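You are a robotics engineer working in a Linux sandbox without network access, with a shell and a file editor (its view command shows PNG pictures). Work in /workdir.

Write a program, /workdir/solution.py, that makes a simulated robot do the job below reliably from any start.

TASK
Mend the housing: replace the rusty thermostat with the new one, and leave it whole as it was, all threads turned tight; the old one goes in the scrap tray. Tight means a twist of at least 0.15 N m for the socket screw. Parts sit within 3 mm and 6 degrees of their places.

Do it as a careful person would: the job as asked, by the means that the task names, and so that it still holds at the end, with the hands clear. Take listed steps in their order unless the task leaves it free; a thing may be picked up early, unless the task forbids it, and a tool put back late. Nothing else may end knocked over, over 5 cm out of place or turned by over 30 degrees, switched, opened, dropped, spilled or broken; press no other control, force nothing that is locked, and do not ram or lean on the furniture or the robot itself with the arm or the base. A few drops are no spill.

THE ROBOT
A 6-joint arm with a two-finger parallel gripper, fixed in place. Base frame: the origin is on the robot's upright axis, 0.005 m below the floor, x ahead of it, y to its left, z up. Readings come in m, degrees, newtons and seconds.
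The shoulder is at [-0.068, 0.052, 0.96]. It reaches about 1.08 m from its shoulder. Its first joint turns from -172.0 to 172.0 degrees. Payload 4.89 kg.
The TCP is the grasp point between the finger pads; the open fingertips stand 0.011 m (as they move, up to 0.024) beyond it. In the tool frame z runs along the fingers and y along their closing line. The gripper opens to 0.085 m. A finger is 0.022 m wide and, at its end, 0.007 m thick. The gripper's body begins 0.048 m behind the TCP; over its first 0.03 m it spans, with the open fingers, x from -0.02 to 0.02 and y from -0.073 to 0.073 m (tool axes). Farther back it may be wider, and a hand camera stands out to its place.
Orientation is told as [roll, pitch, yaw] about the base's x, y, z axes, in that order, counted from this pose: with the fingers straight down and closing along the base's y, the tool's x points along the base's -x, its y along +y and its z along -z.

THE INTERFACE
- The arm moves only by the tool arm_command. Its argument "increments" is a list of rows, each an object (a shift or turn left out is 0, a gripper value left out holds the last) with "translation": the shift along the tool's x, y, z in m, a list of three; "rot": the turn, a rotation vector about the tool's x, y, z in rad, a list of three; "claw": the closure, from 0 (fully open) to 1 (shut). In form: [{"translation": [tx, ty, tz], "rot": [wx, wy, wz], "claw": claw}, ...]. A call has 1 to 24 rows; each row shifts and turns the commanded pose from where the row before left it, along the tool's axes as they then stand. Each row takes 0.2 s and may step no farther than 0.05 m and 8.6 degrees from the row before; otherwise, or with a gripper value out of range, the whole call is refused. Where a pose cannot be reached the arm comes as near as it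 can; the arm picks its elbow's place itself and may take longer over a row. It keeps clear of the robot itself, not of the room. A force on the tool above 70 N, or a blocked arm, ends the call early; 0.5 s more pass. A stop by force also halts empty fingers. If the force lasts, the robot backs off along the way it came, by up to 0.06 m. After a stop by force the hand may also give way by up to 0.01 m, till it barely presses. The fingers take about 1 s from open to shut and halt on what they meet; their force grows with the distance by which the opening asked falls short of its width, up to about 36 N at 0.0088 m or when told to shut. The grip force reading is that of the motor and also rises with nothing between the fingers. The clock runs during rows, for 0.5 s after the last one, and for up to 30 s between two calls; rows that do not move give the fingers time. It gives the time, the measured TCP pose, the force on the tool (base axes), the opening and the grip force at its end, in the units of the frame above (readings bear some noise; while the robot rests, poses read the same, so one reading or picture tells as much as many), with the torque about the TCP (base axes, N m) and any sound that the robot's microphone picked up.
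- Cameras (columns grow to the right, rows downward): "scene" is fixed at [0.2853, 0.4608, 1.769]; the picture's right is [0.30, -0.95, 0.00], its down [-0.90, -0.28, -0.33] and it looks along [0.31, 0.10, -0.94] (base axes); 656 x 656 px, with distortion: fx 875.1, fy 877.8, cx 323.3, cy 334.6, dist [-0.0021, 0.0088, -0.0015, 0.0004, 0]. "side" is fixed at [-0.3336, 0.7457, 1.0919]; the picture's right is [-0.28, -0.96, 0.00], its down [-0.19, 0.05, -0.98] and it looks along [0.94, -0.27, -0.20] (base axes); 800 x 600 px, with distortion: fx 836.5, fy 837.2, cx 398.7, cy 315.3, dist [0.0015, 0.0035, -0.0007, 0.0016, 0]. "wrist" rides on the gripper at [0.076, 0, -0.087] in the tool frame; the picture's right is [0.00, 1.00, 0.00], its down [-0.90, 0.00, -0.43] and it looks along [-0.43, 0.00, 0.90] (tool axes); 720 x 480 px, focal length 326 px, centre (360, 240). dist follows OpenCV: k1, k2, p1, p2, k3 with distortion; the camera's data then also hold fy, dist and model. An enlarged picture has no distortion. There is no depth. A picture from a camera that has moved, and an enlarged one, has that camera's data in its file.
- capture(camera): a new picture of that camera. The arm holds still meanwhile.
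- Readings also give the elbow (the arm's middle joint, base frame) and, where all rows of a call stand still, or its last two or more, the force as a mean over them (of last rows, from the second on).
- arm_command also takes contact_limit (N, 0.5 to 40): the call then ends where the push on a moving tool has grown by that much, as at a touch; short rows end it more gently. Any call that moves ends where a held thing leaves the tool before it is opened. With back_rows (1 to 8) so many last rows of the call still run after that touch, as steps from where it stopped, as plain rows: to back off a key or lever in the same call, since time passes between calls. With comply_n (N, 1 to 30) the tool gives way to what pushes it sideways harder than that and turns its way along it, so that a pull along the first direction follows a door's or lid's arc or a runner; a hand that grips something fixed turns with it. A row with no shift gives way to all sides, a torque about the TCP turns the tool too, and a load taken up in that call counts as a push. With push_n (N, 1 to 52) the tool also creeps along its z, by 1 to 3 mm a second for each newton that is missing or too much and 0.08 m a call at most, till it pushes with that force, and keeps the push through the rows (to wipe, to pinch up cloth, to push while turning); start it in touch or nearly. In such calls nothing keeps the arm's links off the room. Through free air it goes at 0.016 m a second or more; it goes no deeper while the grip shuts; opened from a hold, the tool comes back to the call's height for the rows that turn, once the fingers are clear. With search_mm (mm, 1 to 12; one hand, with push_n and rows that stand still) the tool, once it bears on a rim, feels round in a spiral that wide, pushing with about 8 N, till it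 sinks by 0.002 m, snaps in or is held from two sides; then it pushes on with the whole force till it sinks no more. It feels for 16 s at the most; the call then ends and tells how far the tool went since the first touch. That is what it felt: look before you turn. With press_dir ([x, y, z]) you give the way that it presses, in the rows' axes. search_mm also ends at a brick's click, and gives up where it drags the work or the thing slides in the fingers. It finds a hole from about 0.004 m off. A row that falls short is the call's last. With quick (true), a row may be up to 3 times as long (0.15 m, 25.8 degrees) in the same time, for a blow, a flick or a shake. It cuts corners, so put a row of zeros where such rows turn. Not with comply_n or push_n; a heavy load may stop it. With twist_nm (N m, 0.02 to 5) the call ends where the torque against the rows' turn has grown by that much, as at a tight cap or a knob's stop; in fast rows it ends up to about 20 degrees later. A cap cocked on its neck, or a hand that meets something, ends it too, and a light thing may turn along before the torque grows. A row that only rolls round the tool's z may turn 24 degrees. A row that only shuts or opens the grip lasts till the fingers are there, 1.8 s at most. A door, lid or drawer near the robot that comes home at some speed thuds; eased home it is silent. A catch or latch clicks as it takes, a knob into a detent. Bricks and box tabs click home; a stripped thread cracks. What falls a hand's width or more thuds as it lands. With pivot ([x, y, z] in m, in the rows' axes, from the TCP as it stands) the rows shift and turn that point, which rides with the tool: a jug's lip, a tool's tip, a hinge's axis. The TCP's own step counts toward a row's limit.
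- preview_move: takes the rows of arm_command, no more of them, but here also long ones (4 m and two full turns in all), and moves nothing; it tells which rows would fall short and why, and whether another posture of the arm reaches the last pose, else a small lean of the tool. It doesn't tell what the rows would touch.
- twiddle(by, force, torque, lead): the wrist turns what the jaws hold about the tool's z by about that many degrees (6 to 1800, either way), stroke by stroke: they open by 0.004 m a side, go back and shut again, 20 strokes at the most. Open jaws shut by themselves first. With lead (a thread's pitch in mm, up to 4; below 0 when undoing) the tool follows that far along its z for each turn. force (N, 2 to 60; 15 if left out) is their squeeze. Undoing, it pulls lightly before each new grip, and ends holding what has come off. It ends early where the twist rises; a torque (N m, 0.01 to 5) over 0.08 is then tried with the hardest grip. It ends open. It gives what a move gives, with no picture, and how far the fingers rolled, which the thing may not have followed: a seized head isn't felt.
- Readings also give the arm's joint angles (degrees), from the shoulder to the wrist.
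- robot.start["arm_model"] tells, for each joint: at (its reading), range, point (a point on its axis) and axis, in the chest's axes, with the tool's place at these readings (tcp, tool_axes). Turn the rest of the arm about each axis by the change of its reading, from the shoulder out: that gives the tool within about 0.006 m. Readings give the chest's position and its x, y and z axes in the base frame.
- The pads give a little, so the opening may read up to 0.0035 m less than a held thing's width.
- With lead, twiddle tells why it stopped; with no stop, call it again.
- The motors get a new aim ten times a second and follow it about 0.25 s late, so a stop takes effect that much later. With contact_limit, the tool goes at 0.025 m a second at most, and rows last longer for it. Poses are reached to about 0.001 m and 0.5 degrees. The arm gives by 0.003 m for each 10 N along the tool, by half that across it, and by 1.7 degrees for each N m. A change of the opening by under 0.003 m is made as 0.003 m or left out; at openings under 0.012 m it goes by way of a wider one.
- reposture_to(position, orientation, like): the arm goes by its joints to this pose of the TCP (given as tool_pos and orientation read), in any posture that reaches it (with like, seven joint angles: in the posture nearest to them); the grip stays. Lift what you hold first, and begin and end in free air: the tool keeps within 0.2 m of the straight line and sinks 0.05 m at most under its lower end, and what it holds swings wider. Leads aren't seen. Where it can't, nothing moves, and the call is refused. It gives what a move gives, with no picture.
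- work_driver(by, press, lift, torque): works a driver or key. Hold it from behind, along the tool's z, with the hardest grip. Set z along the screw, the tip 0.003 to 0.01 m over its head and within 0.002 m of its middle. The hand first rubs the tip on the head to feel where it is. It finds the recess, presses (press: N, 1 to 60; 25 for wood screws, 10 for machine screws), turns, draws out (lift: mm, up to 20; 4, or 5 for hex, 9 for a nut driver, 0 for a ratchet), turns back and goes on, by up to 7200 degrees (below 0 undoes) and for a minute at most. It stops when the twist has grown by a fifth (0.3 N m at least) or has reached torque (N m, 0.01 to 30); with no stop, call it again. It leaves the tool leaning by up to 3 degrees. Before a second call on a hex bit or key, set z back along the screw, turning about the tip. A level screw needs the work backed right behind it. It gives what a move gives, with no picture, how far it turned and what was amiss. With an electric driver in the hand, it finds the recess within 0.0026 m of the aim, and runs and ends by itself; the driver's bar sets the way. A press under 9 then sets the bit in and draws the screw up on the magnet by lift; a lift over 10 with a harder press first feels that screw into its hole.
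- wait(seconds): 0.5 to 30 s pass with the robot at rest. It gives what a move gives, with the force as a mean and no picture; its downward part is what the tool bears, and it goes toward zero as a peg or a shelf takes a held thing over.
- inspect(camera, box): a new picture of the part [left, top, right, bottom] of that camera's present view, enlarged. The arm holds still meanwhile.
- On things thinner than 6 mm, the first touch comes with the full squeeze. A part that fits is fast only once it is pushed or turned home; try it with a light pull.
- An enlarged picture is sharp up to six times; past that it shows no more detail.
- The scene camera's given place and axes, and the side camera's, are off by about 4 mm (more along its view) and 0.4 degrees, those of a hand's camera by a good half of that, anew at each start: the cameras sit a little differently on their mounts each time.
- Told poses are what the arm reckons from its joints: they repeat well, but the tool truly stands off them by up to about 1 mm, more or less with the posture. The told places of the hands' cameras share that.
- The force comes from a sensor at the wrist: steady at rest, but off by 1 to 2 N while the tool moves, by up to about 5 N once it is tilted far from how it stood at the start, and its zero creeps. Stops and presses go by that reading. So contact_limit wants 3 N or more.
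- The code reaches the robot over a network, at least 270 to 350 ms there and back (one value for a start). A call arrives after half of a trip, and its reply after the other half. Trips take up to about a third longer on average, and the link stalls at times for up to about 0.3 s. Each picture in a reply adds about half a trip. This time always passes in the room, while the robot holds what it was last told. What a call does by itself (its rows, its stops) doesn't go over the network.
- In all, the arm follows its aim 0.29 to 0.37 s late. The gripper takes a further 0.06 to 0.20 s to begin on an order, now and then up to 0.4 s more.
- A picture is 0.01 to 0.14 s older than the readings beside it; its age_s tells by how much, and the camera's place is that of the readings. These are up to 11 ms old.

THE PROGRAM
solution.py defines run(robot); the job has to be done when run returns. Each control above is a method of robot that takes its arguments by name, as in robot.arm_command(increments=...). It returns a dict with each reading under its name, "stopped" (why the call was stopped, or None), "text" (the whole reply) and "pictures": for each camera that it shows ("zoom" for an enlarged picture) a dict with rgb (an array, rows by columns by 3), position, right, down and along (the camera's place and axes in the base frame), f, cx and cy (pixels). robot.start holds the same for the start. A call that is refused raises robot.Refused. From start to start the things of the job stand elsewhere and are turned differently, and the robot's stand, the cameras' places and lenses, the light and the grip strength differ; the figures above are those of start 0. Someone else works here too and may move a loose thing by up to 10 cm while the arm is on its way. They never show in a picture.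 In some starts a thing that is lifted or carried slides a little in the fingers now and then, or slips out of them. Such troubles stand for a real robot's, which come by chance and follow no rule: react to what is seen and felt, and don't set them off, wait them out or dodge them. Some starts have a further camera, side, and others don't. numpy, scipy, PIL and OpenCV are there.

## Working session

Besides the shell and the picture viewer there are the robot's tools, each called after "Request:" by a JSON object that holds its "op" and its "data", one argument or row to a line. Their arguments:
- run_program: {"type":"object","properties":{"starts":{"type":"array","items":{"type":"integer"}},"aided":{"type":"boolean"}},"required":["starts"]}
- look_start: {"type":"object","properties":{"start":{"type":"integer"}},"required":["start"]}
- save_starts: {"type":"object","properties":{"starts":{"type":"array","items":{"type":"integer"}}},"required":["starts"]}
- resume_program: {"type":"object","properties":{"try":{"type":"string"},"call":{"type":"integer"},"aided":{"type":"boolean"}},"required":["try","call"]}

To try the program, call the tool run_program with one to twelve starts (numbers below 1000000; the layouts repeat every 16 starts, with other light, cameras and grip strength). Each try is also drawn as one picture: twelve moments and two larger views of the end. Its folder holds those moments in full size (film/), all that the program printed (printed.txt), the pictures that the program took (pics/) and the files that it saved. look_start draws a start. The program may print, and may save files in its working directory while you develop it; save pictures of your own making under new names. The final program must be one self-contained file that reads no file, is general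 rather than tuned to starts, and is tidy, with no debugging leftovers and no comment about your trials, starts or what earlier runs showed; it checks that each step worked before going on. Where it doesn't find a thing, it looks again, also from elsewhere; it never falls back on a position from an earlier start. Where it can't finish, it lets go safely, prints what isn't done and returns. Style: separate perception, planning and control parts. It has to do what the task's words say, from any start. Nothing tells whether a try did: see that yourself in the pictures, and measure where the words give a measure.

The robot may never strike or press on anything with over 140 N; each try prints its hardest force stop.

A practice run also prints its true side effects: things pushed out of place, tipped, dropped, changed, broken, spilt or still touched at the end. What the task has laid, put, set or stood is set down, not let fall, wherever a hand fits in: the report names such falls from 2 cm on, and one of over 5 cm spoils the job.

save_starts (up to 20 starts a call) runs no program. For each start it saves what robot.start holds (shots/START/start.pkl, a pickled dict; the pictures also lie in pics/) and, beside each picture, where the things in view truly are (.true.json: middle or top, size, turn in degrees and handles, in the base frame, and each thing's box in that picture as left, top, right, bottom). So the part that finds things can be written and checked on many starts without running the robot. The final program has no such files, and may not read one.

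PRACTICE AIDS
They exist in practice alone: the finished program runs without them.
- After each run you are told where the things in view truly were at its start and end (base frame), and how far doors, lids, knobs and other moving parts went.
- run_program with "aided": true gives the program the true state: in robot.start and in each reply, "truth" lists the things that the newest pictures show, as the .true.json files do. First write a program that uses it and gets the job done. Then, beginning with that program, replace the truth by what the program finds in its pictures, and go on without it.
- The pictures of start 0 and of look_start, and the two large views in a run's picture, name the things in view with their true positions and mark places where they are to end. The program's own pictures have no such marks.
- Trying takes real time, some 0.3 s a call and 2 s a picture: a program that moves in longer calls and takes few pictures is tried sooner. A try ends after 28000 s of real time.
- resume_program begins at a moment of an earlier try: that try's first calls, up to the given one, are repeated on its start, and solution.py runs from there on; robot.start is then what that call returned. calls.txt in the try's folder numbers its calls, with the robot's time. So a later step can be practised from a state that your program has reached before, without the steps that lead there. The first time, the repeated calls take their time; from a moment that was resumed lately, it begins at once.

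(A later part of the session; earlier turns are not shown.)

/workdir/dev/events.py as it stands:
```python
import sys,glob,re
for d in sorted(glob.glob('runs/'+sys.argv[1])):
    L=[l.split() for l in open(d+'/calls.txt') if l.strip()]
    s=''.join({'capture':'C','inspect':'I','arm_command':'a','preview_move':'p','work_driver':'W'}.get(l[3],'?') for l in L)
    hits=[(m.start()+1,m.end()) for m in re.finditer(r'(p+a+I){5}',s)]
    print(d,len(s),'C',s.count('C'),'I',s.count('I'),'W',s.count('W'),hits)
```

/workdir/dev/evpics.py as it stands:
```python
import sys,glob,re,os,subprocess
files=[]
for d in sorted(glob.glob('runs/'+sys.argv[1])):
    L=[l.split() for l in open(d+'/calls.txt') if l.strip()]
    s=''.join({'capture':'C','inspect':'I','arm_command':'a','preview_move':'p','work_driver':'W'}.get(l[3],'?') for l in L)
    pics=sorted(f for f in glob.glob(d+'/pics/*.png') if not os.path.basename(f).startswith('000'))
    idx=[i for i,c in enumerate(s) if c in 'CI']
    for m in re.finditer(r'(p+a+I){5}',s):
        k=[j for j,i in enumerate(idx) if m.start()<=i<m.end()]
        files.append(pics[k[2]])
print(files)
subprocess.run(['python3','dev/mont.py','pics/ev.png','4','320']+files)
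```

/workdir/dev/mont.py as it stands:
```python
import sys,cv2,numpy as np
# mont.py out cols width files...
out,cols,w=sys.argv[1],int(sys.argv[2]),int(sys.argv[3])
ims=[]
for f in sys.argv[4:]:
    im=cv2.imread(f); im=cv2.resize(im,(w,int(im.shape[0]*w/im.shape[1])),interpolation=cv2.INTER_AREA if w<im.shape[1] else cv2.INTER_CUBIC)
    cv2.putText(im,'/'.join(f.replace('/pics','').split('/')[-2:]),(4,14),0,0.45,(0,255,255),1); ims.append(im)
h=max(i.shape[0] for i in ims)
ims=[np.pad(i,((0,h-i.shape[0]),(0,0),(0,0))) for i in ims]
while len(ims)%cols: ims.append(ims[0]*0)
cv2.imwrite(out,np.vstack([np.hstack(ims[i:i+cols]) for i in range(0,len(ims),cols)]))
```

Request:
{"op": "run_program", "data": {
  "starts": [172,173,174,175,304,305,306,307,308,309,310,311]
}}

```text
start 172: the program ran to its end; ended at 1060 s after 440 calls; force stops 0; side effects: none; picture: runs/060_start172/film.png
truly, at the start (base frame, m): new thermostat middle [0.665, 0.355, 0.773], turned -18.0 degrees; water outlet middle [0.643, 0.588, 0.839], turned -52.0 degrees; socket screw middle [0.614, 0.626, 0.81], turned -52.0 degrees; socket screw middle [0.673, 0.551, 0.81], turned -52.0 degrees; scrap top [0.457, 0.656, 0.749], turned -71.0 degrees; hex key middle [0.79, 0.425, 0.818], turned -52.0 degrees
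truly, at the end (base frame, m): new thermostat middle [0.643, 0.589, 0.797], turned -52.0 degrees; water outlet middle [0.644, 0.588, 0.839], turned -52.0 degrees; socket screw middle [0.614, 0.626, 0.81], turned -93.0 degrees; socket screw middle [0.673, 0.551, 0.81], turned -88.0 degrees; rusty thermostat middle [0.453, 0.651, 0.777], turned -35.0 degrees; scrap top [0.457, 0.656, 0.749], turned -71.0 degrees; hex key middle [0.79, 0.426, 0.818], turned -52.0 degrees; scrap tray middle [0.457, 0.656, 0.762], turned -71.0 degrees; leaflet middle [0.768, 0.841, 0.877], turned -69.0 degrees
Done.

start 173: the program ran to its end; ended at 1479 s after 769 calls; force stops 0; side effects: none; picture: runs/060_start173/film.png
truly, at the start (base frame, m): new thermostat middle [0.4, 0.702, 0.761], turned 145.0 degrees; water outlet middle [0.443, 0.791, 0.827], turned -43.0 degrees; socket screw middle [0.408, 0.824, 0.798], turned -43.0 degrees; socket screw middle [0.478, 0.758, 0.798], turned -43.0 degrees; rusty thermostat middle [0.443, 0.791, 0.785], turned -43.0 degrees; scrap top [0.234, 0.889, 0.737], turned -73.0 degrees
truly, at the end (base frame, m): new thermostat middle [0.442, 0.791, 0.785], turned 137.0 degrees; water outlet middle [0.443, 0.791, 0.827], turned -43.0 degrees; socket screw middle [0.408, 0.824, 0.798], turned -81.0 degrees; socket screw middle [0.478, 0.758, 0.798], turned -40.0 degrees; rusty thermostat middle [0.231, 0.879, 0.765], turned -15.0 degrees; scrap top [0.234, 0.889, 0.737], turned -73.0 degrees; hex key middle [0.613, 0.652, 0.806], turned -43.0 degrees; scrap tray middle [0.234, 0.889, 0.75], turned -73.0 degrees; leaflet middle [0.56, 1.077, 0.865], turned -27.0 degrees
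Done.

start 174: the program ran to its end; ended at 1079 s after 432 calls; force stops 0; side effects: none; picture: runs/060_start174/film.png
truly, at the start (base frame, m): new thermostat middle [0.347, 0.695, 0.765], turned -16.0 degrees; water outlet middle [0.435, 0.749, 0.83], turned -42.0 degrees; socket screw middle [0.399, 0.781, 0.801], turned -42.0 degrees; socket screw middle [0.47, 0.717, 0.801], turned -42.0 degrees; rusty thermostat middle [0.435, 0.749, 0.789], turned -42.0 degrees; scrap top [0.205, 0.824, 0.74], turned -45.0 degrees
truly, at the end (base frame, m): new thermostat middle [0.434, 0.75, 0.789], turned -42.0 degrees; water outlet middle [0.435, 0.749, 0.83], turned -42.0 degrees; socket screw middle [0.399, 0.781, 0.801], turned -69.0 degrees; socket screw middle [0.47, 0.717, 0.801], turned -79.0 degrees; rusty thermostat middle [0.203, 0.817, 0.769], turned -14.0 degrees; scrap top [0.205, 0.824, 0.74], turned -45.0 degrees; hex key middle [0.607, 0.615, 0.809], turned -42.0 degrees; scrap tray middle [0.205, 0.824, 0.754], turned -45.0 degrees; leaflet middle [0.654, 0.91, 0.869], turned -45.0 degrees
Done.

start 175: the program ran to its end; ended at 1149 s after 454 calls; force stops 0; side effects: none; picture: runs/060_start175/film.png
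truly, at the start (base frame, m): new thermostat middle [0.506, 0.451, 0.766], turned -140.0 degrees; water outlet middle [0.478, 0.663, 0.832], turned -47.0 degrees; socket screw middle [0.445, 0.698, 0.803], turned -47.0 degrees; socket screw middle [0.511, 0.629, 0.803], turned -47.0 degrees; rusty thermostat middle [0.478, 0.663, 0.79], turned -47.0 degrees; scrap top [0.267, 0.753, 0.742], turned -77.0 degrees
truly, at the end (base frame, m): new thermostat middle [0.477, 0.664, 0.79], turned 133.0 degrees; water outlet middle [0.478, 0.663, 0.832], turned -47.0 degrees; socket screw middle [0.445, 0.698, 0.803], turned -103.0 degrees; socket screw middle [0.511, 0.629, 0.803], turned -104.0 degrees; rusty thermostat middle [0.261, 0.747, 0.77], turned -19.0 degrees; scrap top [0.267, 0.753, 0.742], turned -77.0 degrees; hex key middle [0.639, 0.515, 0.811], turned -47.0 degrees; scrap tray middle [0.267, 0.753, 0.755], turned -77.0 degrees; leaflet middle [0.699, 0.837, 0.87], turned -67.0 degrees
Done.

start 304: the program ran to its end; ended at 1104 s after 441 calls; force stops 0; side effects: none; picture: runs/060_start304/film.png
truly, at the start (base frame, m): new thermostat middle [0.675, 0.446, 0.766], turned -41.0 degrees; water outlet middle [0.66, 0.583, 0.831], turned -52.0 degrees; socket screw middle [0.631, 0.62, 0.802], turned -52.0 degrees; socket screw middle [0.69, 0.545, 0.802], turned -52.0 degrees; rusty thermostat middle [0.66, 0.583, 0.79], turned -52.0 degrees; scrap top [0.498, 0.706, 0.741], turned -34.0 degrees
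truly, at the end (base frame, m): new thermostat middle [0.66, 0.583, 0.79], turned -52.0 degrees; water outlet middle [0.661, 0.583, 0.831], turned -52.0 degrees; socket screw middle [0.631, 0.62, 0.802], turned -103.0 degrees; socket screw middle [0.69, 0.545, 0.802], turned -79.0 degrees; rusty thermostat middle [0.493, 0.701, 0.77], turned -35.0 degrees; scrap top [0.498, 0.706, 0.741], turned -34.0 degrees; hex key middle [0.809, 0.419, 0.81], turned -52.0 degrees; scrap tray middle [0.498, 0.706, 0.755], turned -34.0 degrees; leaflet middle [0.86, 0.737, 0.87], turned -58.0 degrees
Done.

start 305: the program ran to its end; ended at 1141 s after 441 calls; force stops 0; side effects: none; picture: runs/060_start305/film.png
truly, at the start (base frame, m): new thermostat middle [0.528, 0.585, 0.764], turned 42.0 degrees; water outlet middle [0.669, 0.618, 0.83], turned -52.0 degrees; socket screw middle [0.639, 0.656, 0.801], turned -52.0 degrees; socket screw middle [0.698, 0.58, 0.801], turned -52.0 degrees; rusty thermostat middle [0.669, 0.618, 0.788], turned -52.0 degrees; scrap top [0.479, 0.72, 0.74], turned -69.0 degrees; scrap tray middle [0.479, 0.72, 0.753], turned -69.0 degrees; hex key middle [0.816, 0.455, 0.809], turned -52.0 degrees
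truly, at the end (base frame, m): new thermostat middle [0.669, 0.618, 0.788], turned 128.0 degrees; water outlet middle [0.669, 0.618, 0.83], turned -52.0 degrees; socket screw middle [0.639, 0.656, 0.801], turned -83.0 degrees; socket screw middle [0.698, 0.58, 0.801], turned -86.0 degrees; rusty thermostat middle [0.474, 0.714, 0.768], turned -34.0 degrees; scrap top [0.479, 0.72, 0.74], turned -69.0 degrees; hex key middle [0.815, 0.455, 0.809], turned -52.0 degrees; scrap tray middle [0.479, 0.72, 0.753], turned -69.0 degrees; leaflet middle [0.813, 0.837, 0.869], turned -65.0 degrees
Done.

start 306: the program ran to its end; ended at 1260 s after 544 calls; force stops 0; side effects: none; picture: runs/060_start306/film.png
truly, at the start (base frame, m): new thermostat middle [0.395, 0.596, 0.769], turned 148.0 degrees; water outlet middle [0.476, 0.677, 0.834], turned -40.0 degrees; socket screw middle [0.439, 0.708, 0.805], turned -40.0 degrees; socket screw middle [0.513, 0.646, 0.805], turned -40.0 degrees; rusty thermostat middle [0.476, 0.677, 0.793], turned -40.0 degrees; scrap top [0.287, 0.831, 0.744], turned -26.0 degrees
truly, at the end (base frame, m): new thermostat middle [0.476, 0.677, 0.793], turned 140.0 degrees; water outlet middle [0.476, 0.677, 0.834], turned -40.0 degrees; socket screw middle [0.439, 0.708, 0.805], turned -57.0 degrees; socket screw middle [0.513, 0.646, 0.805], turned -73.0 degrees; rusty thermostat middle [0.282, 0.824, 0.773], turned -17.0 degrees; scrap top [0.287, 0.831, 0.744], turned -26.0 degrees; hex key middle [0.654, 0.549, 0.814], turned -40.0 degrees; scrap tray middle [0.287, 0.831, 0.758], turned -26.0 degrees; leaflet middle [0.622, 0.901, 0.873], turned -50.0 degrees
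Done.

start 307: the program ran to its end; ended at 1106 s after 437 calls; force stops 0; side effects: none; picture: runs/060_start307/film.png
truly, at the start (base frame, m): new thermostat middle [0.545, 0.538, 0.773], turned -20.0 degrees; water outlet middle [0.561, 0.647, 0.839], turned -46.0 degrees; socket screw middle [0.528, 0.681, 0.81], turned -46.0 degrees; socket screw middle [0.594, 0.612, 0.81], turned -46.0 degrees; rusty thermostat middle [0.561, 0.647, 0.797], turned -46.0 degrees; scrap top [0.387, 0.727, 0.749], turned -24.0 degrees
truly, at the end (base frame, m): new thermostat middle [0.561, 0.648, 0.797], turned -46.0 degrees; water outlet middle [0.561, 0.647, 0.839], turned -46.0 degrees; socket screw middle [0.528, 0.681, 0.81], turned -88.0 degrees; socket screw middle [0.594, 0.612, 0.81], turned -87.0 degrees; rusty thermostat middle [0.38, 0.723, 0.777], turned -29.0 degrees; scrap top [0.387, 0.727, 0.749], turned -24.0 degrees; hex key middle [0.725, 0.498, 0.818], turned -46.0 degrees; scrap tray middle [0.387, 0.727, 0.762], turned -24.0 degrees; leaflet middle [0.65, 0.892, 0.877], turned -63.0 degrees
Done.

start 308: the program ran to its end; ended at 1131 s after 467 calls; force stops 0; side effects: none; picture: runs/060_start308/film.png
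truly, at the start (base frame, m): new thermostat middle [0.495, 0.503, 0.778], turned 59.0 degrees; water outlet middle [0.533, 0.608, 0.843], turned -46.0 degrees; socket screw middle [0.5, 0.643, 0.814], turned -46.0 degrees; socket screw middle [0.566, 0.574, 0.814], turned -46.0 degrees; rusty thermostat middle [0.533, 0.608, 0.802], turned -46.0 degrees; scrap top [0.339, 0.745, 0.753], turned -79.0 degrees; hex key middle [0.695, 0.46, 0.822], turned -46.0 degrees
truly, at the end (base frame, m): new thermostat middle [0.533, 0.608, 0.802], turned 134.0 degrees; water outlet middle [0.533, 0.608, 0.843], turned -46.0 degrees; socket screw middle [0.5, 0.643, 0.814], turned -76.0 degrees; socket screw middle [0.566, 0.574, 0.814], turned -90.0 degrees; rusty thermostat middle [0.334, 0.738, 0.782], turned -25.0 degrees; scrap top [0.339, 0.745, 0.753], turned -79.0 degrees; hex key middle [0.695, 0.461, 0.822], turned -46.0 degrees; scrap tray middle [0.339, 0.745, 0.767], turned -79.0 degrees; leaflet middle [0.634, 0.88, 0.882], turned -33.0 degrees
Done.

start 309: the program ran to its end; ended at 1085 s after 444 calls; force stops 0; side effects: none; picture: runs/060_start309/film.png
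truly, at the start (base frame, m): new thermostat middle [0.553, 0.582, 0.767], turned -50.0 degrees; water outlet middle [0.62, 0.647, 0.833], turned -47.0 degrees; socket screw middle [0.587, 0.682, 0.804], turned -47.0 degrees; socket screw middle [0.652, 0.611, 0.804], turned -47.0 degrees; rusty thermostat middle [0.62, 0.646, 0.791], turned -47.0 degrees; scrap top [0.535, 0.791, 0.743], turned -38.0 degrees
truly, at the end (base frame, m): new thermostat middle [0.62, 0.646, 0.791], turned -48.0 degrees; water outlet middle [0.62, 0.646, 0.833], turned -47.0 degrees; socket screw middle [0.587, 0.682, 0.804], turned -92.0 degrees; socket screw middle [0.652, 0.611, 0.804], turned -86.0 degrees; rusty thermostat middle [0.528, 0.786, 0.771], turned 147.0 degrees; scrap top [0.535, 0.791, 0.743], turned -38.0 degrees; hex key middle [0.779, 0.496, 0.812], turned -48.0 degrees; scrap tray middle [0.535, 0.791, 0.756], turned -38.0 degrees; leaflet middle [0.865, 0.796, 0.871], turned -60.0 degrees
Done.

start 310: the program ran to its end; ended at 1145 s after 448 calls; force stops 0; side effects: none; picture: runs/060_start310/film.png
truly, at the start (base frame, m): new thermostat middle [0.449, 0.563, 0.769], turned 110.0 degrees; water outlet middle [0.424, 0.729, 0.835], turned -42.0 degrees; socket screw middle [0.388, 0.761, 0.806], turned -42.0 degrees; socket screw middle [0.46, 0.697, 0.806], turned -42.0 degrees; rusty thermostat middle [0.424, 0.729, 0.793], turned -42.0 degrees; scrap top [0.263, 0.885, 0.745], turned -57.0 degrees; hex key middle [0.598, 0.594, 0.814], turned -42.0 degrees
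truly, at the end (base frame, m): new thermostat middle [0.424, 0.728, 0.793], turned 138.0 degrees; water outlet middle [0.424, 0.729, 0.835], turned -42.0 degrees; socket screw middle [0.388, 0.761, 0.806], turned -64.0 degrees; socket screw middle [0.46, 0.697, 0.806], turned -71.0 degrees; rusty thermostat middle [0.26, 0.878, 0.773], turned -15.0 degrees; scrap top [0.263, 0.885, 0.745], turned -57.0 degrees; hex key middle [0.599, 0.596, 0.814], turned -42.0 degrees; scrap tray middle [0.263, 0.885, 0.758], turned -57.0 degrees; leaflet middle [0.584, 0.987, 0.873], turned -59.0 degrees
Done.

start 311: the program ran to its end; ended at 1079 s after 453 calls; force stops 0; side effects: none; picture: runs/060_start311/film.png
truly, at the start (base frame, m): new thermostat middle [0.365, 0.74, 0.775], turned 125.0 degrees; water outlet middle [0.512, 0.673, 0.841], turned -49.0 degrees; socket screw middle [0.48, 0.709, 0.812], turned -49.0 degrees; socket screw middle [0.543, 0.637, 0.812], turned -49.0 degrees; rusty thermostat middle [0.512, 0.673, 0.799], turned -49.0 degrees; scrap top [0.414, 0.9, 0.751], turned -34.0 degrees; hex key middle [0.666, 0.517, 0.82], turned -49.0 degrees
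truly, at the end (base frame, m): new thermostat middle [0.512, 0.673, 0.799], turned 131.0 degrees; water outlet middle [0.512, 0.674, 0.841], turned -49.0 degrees; socket screw middle [0.48, 0.709, 0.812], turned -87.0 degrees; socket screw middle [0.543, 0.637, 0.812], turned -106.0 degrees; rusty thermostat middle [0.412, 0.901, 0.779], turned 67.0 degrees; scrap top [0.414, 0.9, 0.751], turned -34.0 degrees; hex key middle [0.665, 0.516, 0.82], turned -49.0 degrees; leaflet middle [0.723, 0.74, 0.879], turned -38.0 degrees; scrap tray middle [0.414, 0.9, 0.764], turned -34.0 degrees
Done.
```

```bash
cd /workdir && python3 dev/events.py '060_*'; python3 dev/evpics.py '060_*' >/dev/null; cmp solution.py runs/060_start311/solution.py && echo same; cat runs/060_*/printed.txt | sort | uniq -c
```

```text
runs/060_start172 440 C 39 I 41 W 2 []
runs/060_start173 769 C 48 I 73 W 3 [(187, 282), (283, 362), (363, 381), (608, 622), (649, 663)]
runs/060_start174 432 C 39 I 39 W 2 []
runs/060_start175 454 C 42 I 43 W 2 []
runs/060_start304 441 C 39 I 41 W 2 []
runs/060_start305 441 C 39 I 40 W 3 []
runs/060_start306 544 C 42 I 55 W 2 [(180, 225), (226, 241)]
runs/060_start307 437 C 39 I 41 W 2 []
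runs/060_start308 467 C 39 I 49 W 2 []
runs/060_start309 444 C 39 I 44 W 2 []
runs/060_start310 448 C 39 I 45 W 3 []
runs/060_start311 453 C 39 I 40 W 2 []
same
     12 Done.
```

View /workdir/pics/ev.png

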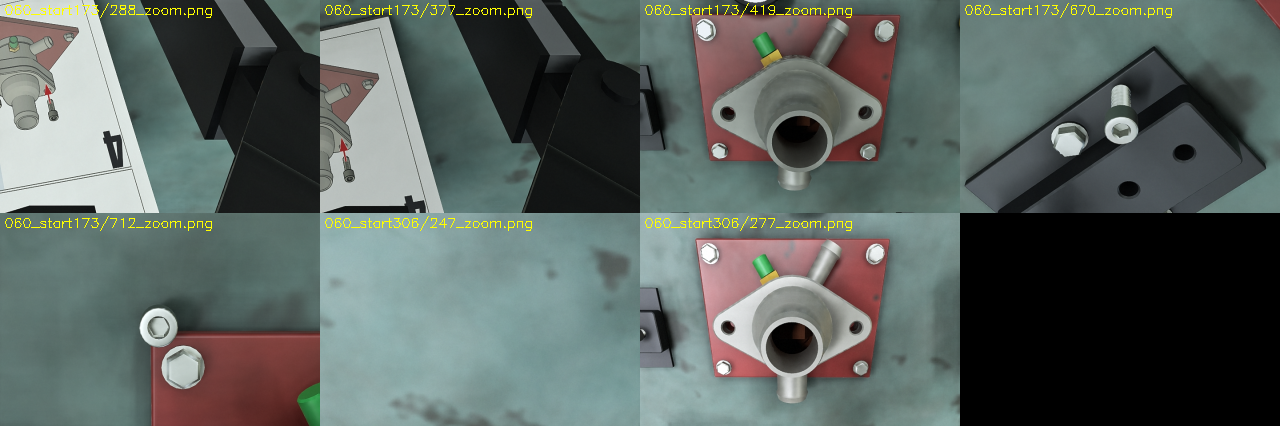

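View /workdir/runs/060_start173/film.png

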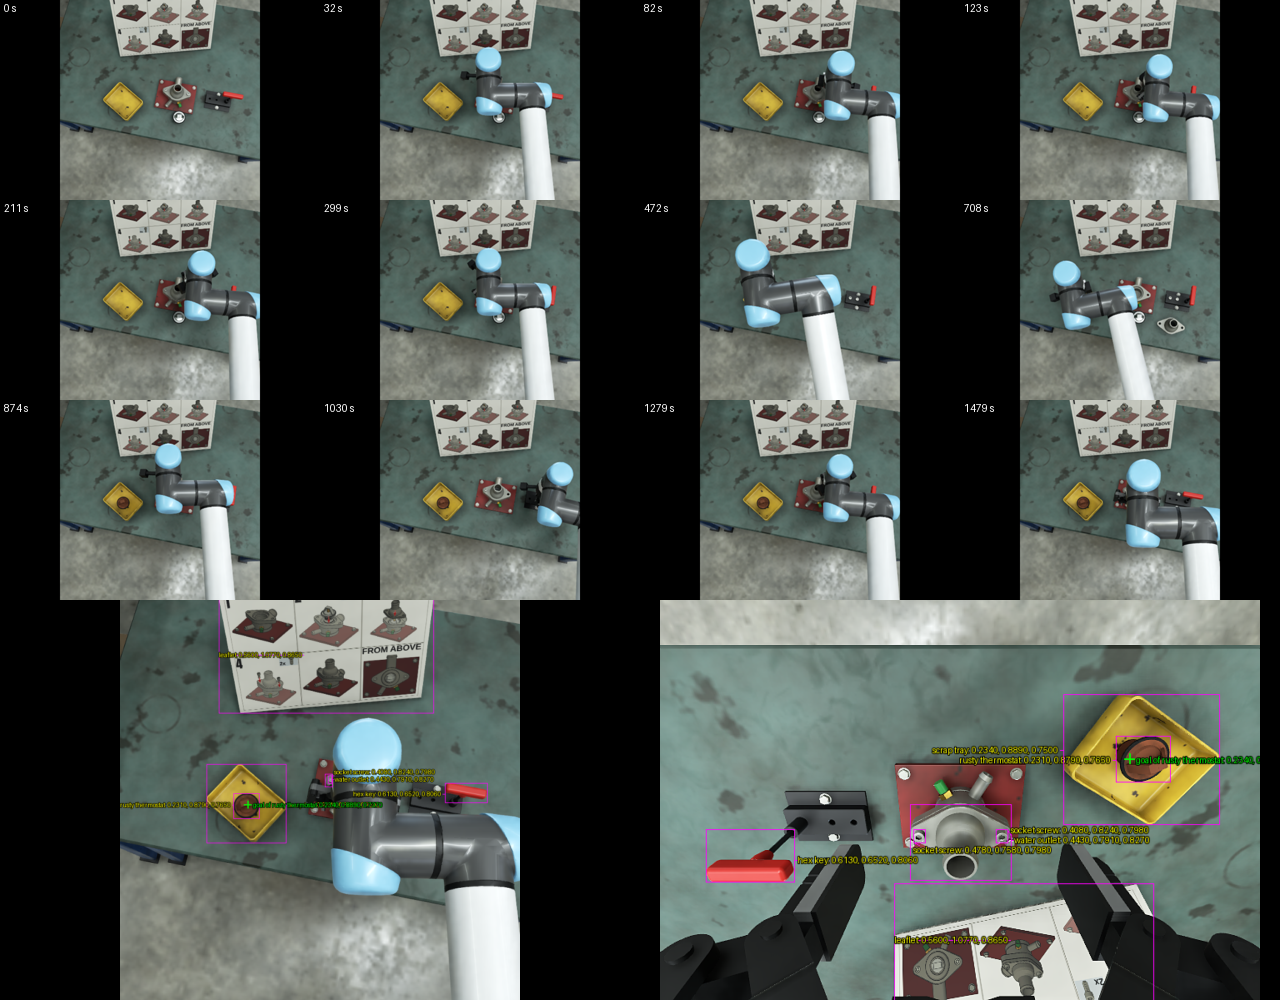

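```bash
cd /workdir && for d in runs/0[0-4]*; do if [ -f $d/printed.txt ] && grep -q "Stopped" $d/printed.txt && ! { [ -f $d/log.txt ] && grep -q '^      \* ' $d/log.txt; }; then echo "$d: $(grep Stopped $d/printed.txt | cut -c1-150)"; [ -f $d/log.txt ] && grep "TROUBLE\|left the tool" $d/log.txt | cut -c1-220 | head -4; fi; done; cmp solution.py dev/solution_v9.py && echo final-in-place
```

```text
runs/046_start218010: Stopped: the right screw could not be found and stood up.  Not done: take the right screw out; take the left screw out; lift the outlet off; scrap the
final-in-place
```

```bash
cd /workdir && for d in runs/0[0-3]*; do if grep -q "Stopped" $d/printed.txt 2>/dev/null; then echo "$d truth=$(grep -c '\* ' $d/log.txt 2>/dev/null): $(grep Stopped $d/printed.txt | cut -c1-110)"; fi; done | head -20; echo; for d in runs/0[0-3]*; do [ -f $d/log.txt ] && ! grep -q '\* ' $d/log.txt && echo "no-truth $d $(wc -l < $d/calls.txt) $(tail -1 $d/printed.txt | cut -c1-120)"; done | head
```

```text
runs/023_start21 truth=29: Stopped: the right screw lies where the hand cannot get at it.  Not done: take the right screw out; take the l
runs/023_start22 truth=192: Stopped: the hex key lies where the hand cannot get at it.  Not done: put the key back; take the hand away.
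runs/023_start43 truth=199: Stopped: the hex key lies where the hand cannot get at it.  Not done: tighten the left screw; tighten the righ
runs/023_start48 truth=273: Stopped: the hex key lies where the hand cannot get at it.  Not done: tighten the left screw; tighten the righ
runs/023_start52 truth=58: Stopped: the left screw is stuck.  Not done: take the left screw out; lift the outlet off; scrap the rusty the
runs/026_start56 truth=92: Stopped: the new thermostat lies where the hand cannot get at it.  Not done: seat the new thermostat; put the 
runs/027_start71 truth=125: Stopped: the rusty thermostat cannot be brought to its place.  Not done: scrap the rusty thermostat; seat the 
runs/031_start89 truth=81: Stopped: the new thermostat could not be found and stood up.  Not done: seat the new thermostat; put the outle
runs/032_start100 truth=131: Stopped: the right screw could not be found and stood up.  Not done: put the right screw in; tighten the left 
runs/032_start103 truth=106: Stopped: the outlet could not be found and stood up.  Not done: put the outlet back; put the left screw in; pu
runs/035_start115 truth=92: Stopped: the new thermostat could not be found and stood up.  Not done: seat the new thermostat; put the outle
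runs/037_start122 truth=71: Stopped: the outlet could not be found and stood up.  Not done: lift the outlet off; scrap the rusty thermosta
runs/037_start126 truth=100: Stopped: the outlet could not be found and stood up.  Not done: put the outlet back; take the hand away.
runs/037_start128 truth=65: Stopped: the outlet could not be found and stood up.  Not done: lift the outlet off; scrap the rusty thermosta

no-truth runs/014_start18 97 
```

```bash
cd /workdir && ls runs | tr '\n' ' ' | cut -c1-1500; echo; for d in runs/0[0-3]* runs/04[0-3]*; do [ -f $d/log.txt ] || echo "$d $(wc -l < $d/calls.txt) $(tail -1 $d/printed.txt | cut -c1-80)"; done | head -20; tail -3 runs/014_start18/log.txt | cut -c1-200
```

```text
002_start0 003_start0 004_start0 005_start0 006_start0 007_start0 008_start0 009_start0 010_start0 011_start0 012_start0 012_start17 012_start18 012_start19 012_start20 012_start21 012_start22 012_start23 012_start25 012_start26 012_start29 012_start30 013_start0 013_start17 013_start18 013_start19 014_start18 015_start0 015_start17 015_start19 015_start36 016_start0 017_start34 017_start37 017_start38 017_start39 017_start40 017_start41 017_start42 017_start43 017_start44 017_start45 017_start46 017_start47 018_start18 018_start20 018_start21 018_start22 018_start23 018_start25 018_start26 018_start29 018_start30 018_start40 019_start17 020_start20 020_start25 020_start37 021_start20 021_start25 021_start37 021_start38 022_start19 022_start36 022_start39 022_start43 022_start48 022_start49 022_start50 022_start51 022_start52 022_start53 022_start54 022_start55 023_start21 023_start22 023_start43 023_start48 023_start52 023_start54 024_start43 025_start17 025_start18 025_start21 025_start23 025_start26 025_start29 026_start56 026_start57 026_start58 026_start59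 026_start60 026_start61 026_start62 026_start63 026_start64 026_start65 026_start66 026_start67 027_start56 027_start68 027_start69 027_start70 027_start71 027_start72 027_start73 027_start74 027_start75 027_start76 027_start77 027_start78 028_start56 029_start56 030_start69 030_start71 030_start77 030_start79 030_start80 030_start81 030_start82 030_start83 030_start84 030_start85 030_start86 030_start87 031_start88 03

runs/002_start0 34 go [0.675 0.446 0.915] err [-0.4 -0.9 -0.2] [0.0, -0.1, 37.8] F [0.5, -0.5, -0.6
runs/003_start0 24     scrap tray [0.498, 0.706, 0.762] -34.0 0 [0.745, 0.78]
runs/004_start0 13     socket screw [0.69, 0.545, 0.81] -52.0 0 [0.796, 0.824]
runs/005_start0 51     socket screw [0.69, 0.545, 0.81] -52.0 0 [0.796, 0.824]
runs/006_start0 55     socket screw [0.69, 0.545, 0.81] -52.0 0 [0.796, 0.824]
runs/007_start0 87 go [0.7202 0.6295 0.865 ] err [ 0.3  0.3 -0.4] [-0.2, -0.1, 37.7] F [0.1, 0.2, 1
runs/008_start0 168     socket screw [0.69, 0.545, 0.817] -146.0 0 [0.803, 0.831]
runs/009_start0 210     socket screw [0.69, 0.545, 0.822] 5.0 0 [0.808, 0.836]
runs/010_start0 292 rows [0.631, 0.6208, 0.845] err [ 0.3  0.3 -0.9] [0.1, 0.0, -14.3] F [0.51, -0.2
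runs/011_start0 294     socket screw [0.703, 0.555, 0.814] 121.0 7 [0.799, 0.829]
runs/012_start0 35 go [0.7181 0.3908 0.915 ] err [ 0.2 -0.  -0.4] [0.2, 0.1, -52.3] F [-0.1, 0.4, 0
runs/012_start17 35 go [0.5711 0.5298 0.906 ] err [ 0.2  0.3 -0.7] [-0.1, 0.1, -51.9] F [0.0, -0.1, 
runs/012_start18 35 go [0.4486 0.551  0.916 ] err [ 0.7 -0.4 -0.4] [0.1, 0.1, -39.9] F [0.3, -0.1, 0
runs/012_start19 35 go [0.5936 0.4876 0.908 ] err [ 0.7 -0.  -0.8] [0.1, 0.2, -46.2] F [0.5, -0.6, -
runs/012_start20 35 go [0.5436 0.4526 0.911 ] err [-0.  -0.5 -0.2] [0.1, 0.4, -46.1] F [0.7, -0.2, -
runs/012_start21 35 go [0.6007 0.5318 0.917 ] err [-0.1 -0.5  0.1] [0.1, 0.2, -46.9] F [-1.2, 0.6, 0
runs/012_start22 35 go [0.501  0.5162 0.915 ] err [-0.  -0.8 -0.7] [0.0, 0.0, -42.0] F [-1.1, 0.0, 0
runs/012_start23 35 go [0.4109 0.6872 0.909 ] err [-0.3  0.2 -0.7] [-0.2, 0.1, -49.0] F [0.3, 0.0, 0
runs/012_start25 35 go [0.5252 0.5103 0.912 ] err [-1.   0.2 -0.1] [-0.1, -0.1, -43.3] F [-1.0, -0.1
runs/012_start26 35 go [0.5738 0.4011 0.915 ] err [ 0.5  0.  -0.4] [0.0, 0.3, -41.1] F [-1.0, 0.2, -
down 0.002 aim [0. 0. 0.] err [-0.1 -0.2  0.8] [-0.   0.1  0.1]
hover aim [ 0.  0. 20.] err [ 0.3 -0.7  0.1] [-0.   0.1  0.1]
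down 0.002 aim [0. 0. 0.] err [ 0.1 -0.7  0. ] [-0.   0.1  0.1]
```

```bash
cd /workdir && for d in runs/01[5-9]* runs/0[23]* runs/04[0-3]*; do [ -f $d/log.txt ] || echo "$d $(wc -l < $d/calls.txt) $(tail -1 $d/printed.txt | cut -c1-100)"; done | awk -F_ '!s[$1]++'; ls -d runs/001* 2>&1
```

```text
runs/019_start17 239 Not done: put the right screw in: the right screw was not found
ls: cannot access 'runs/001*': No such file or directory
```

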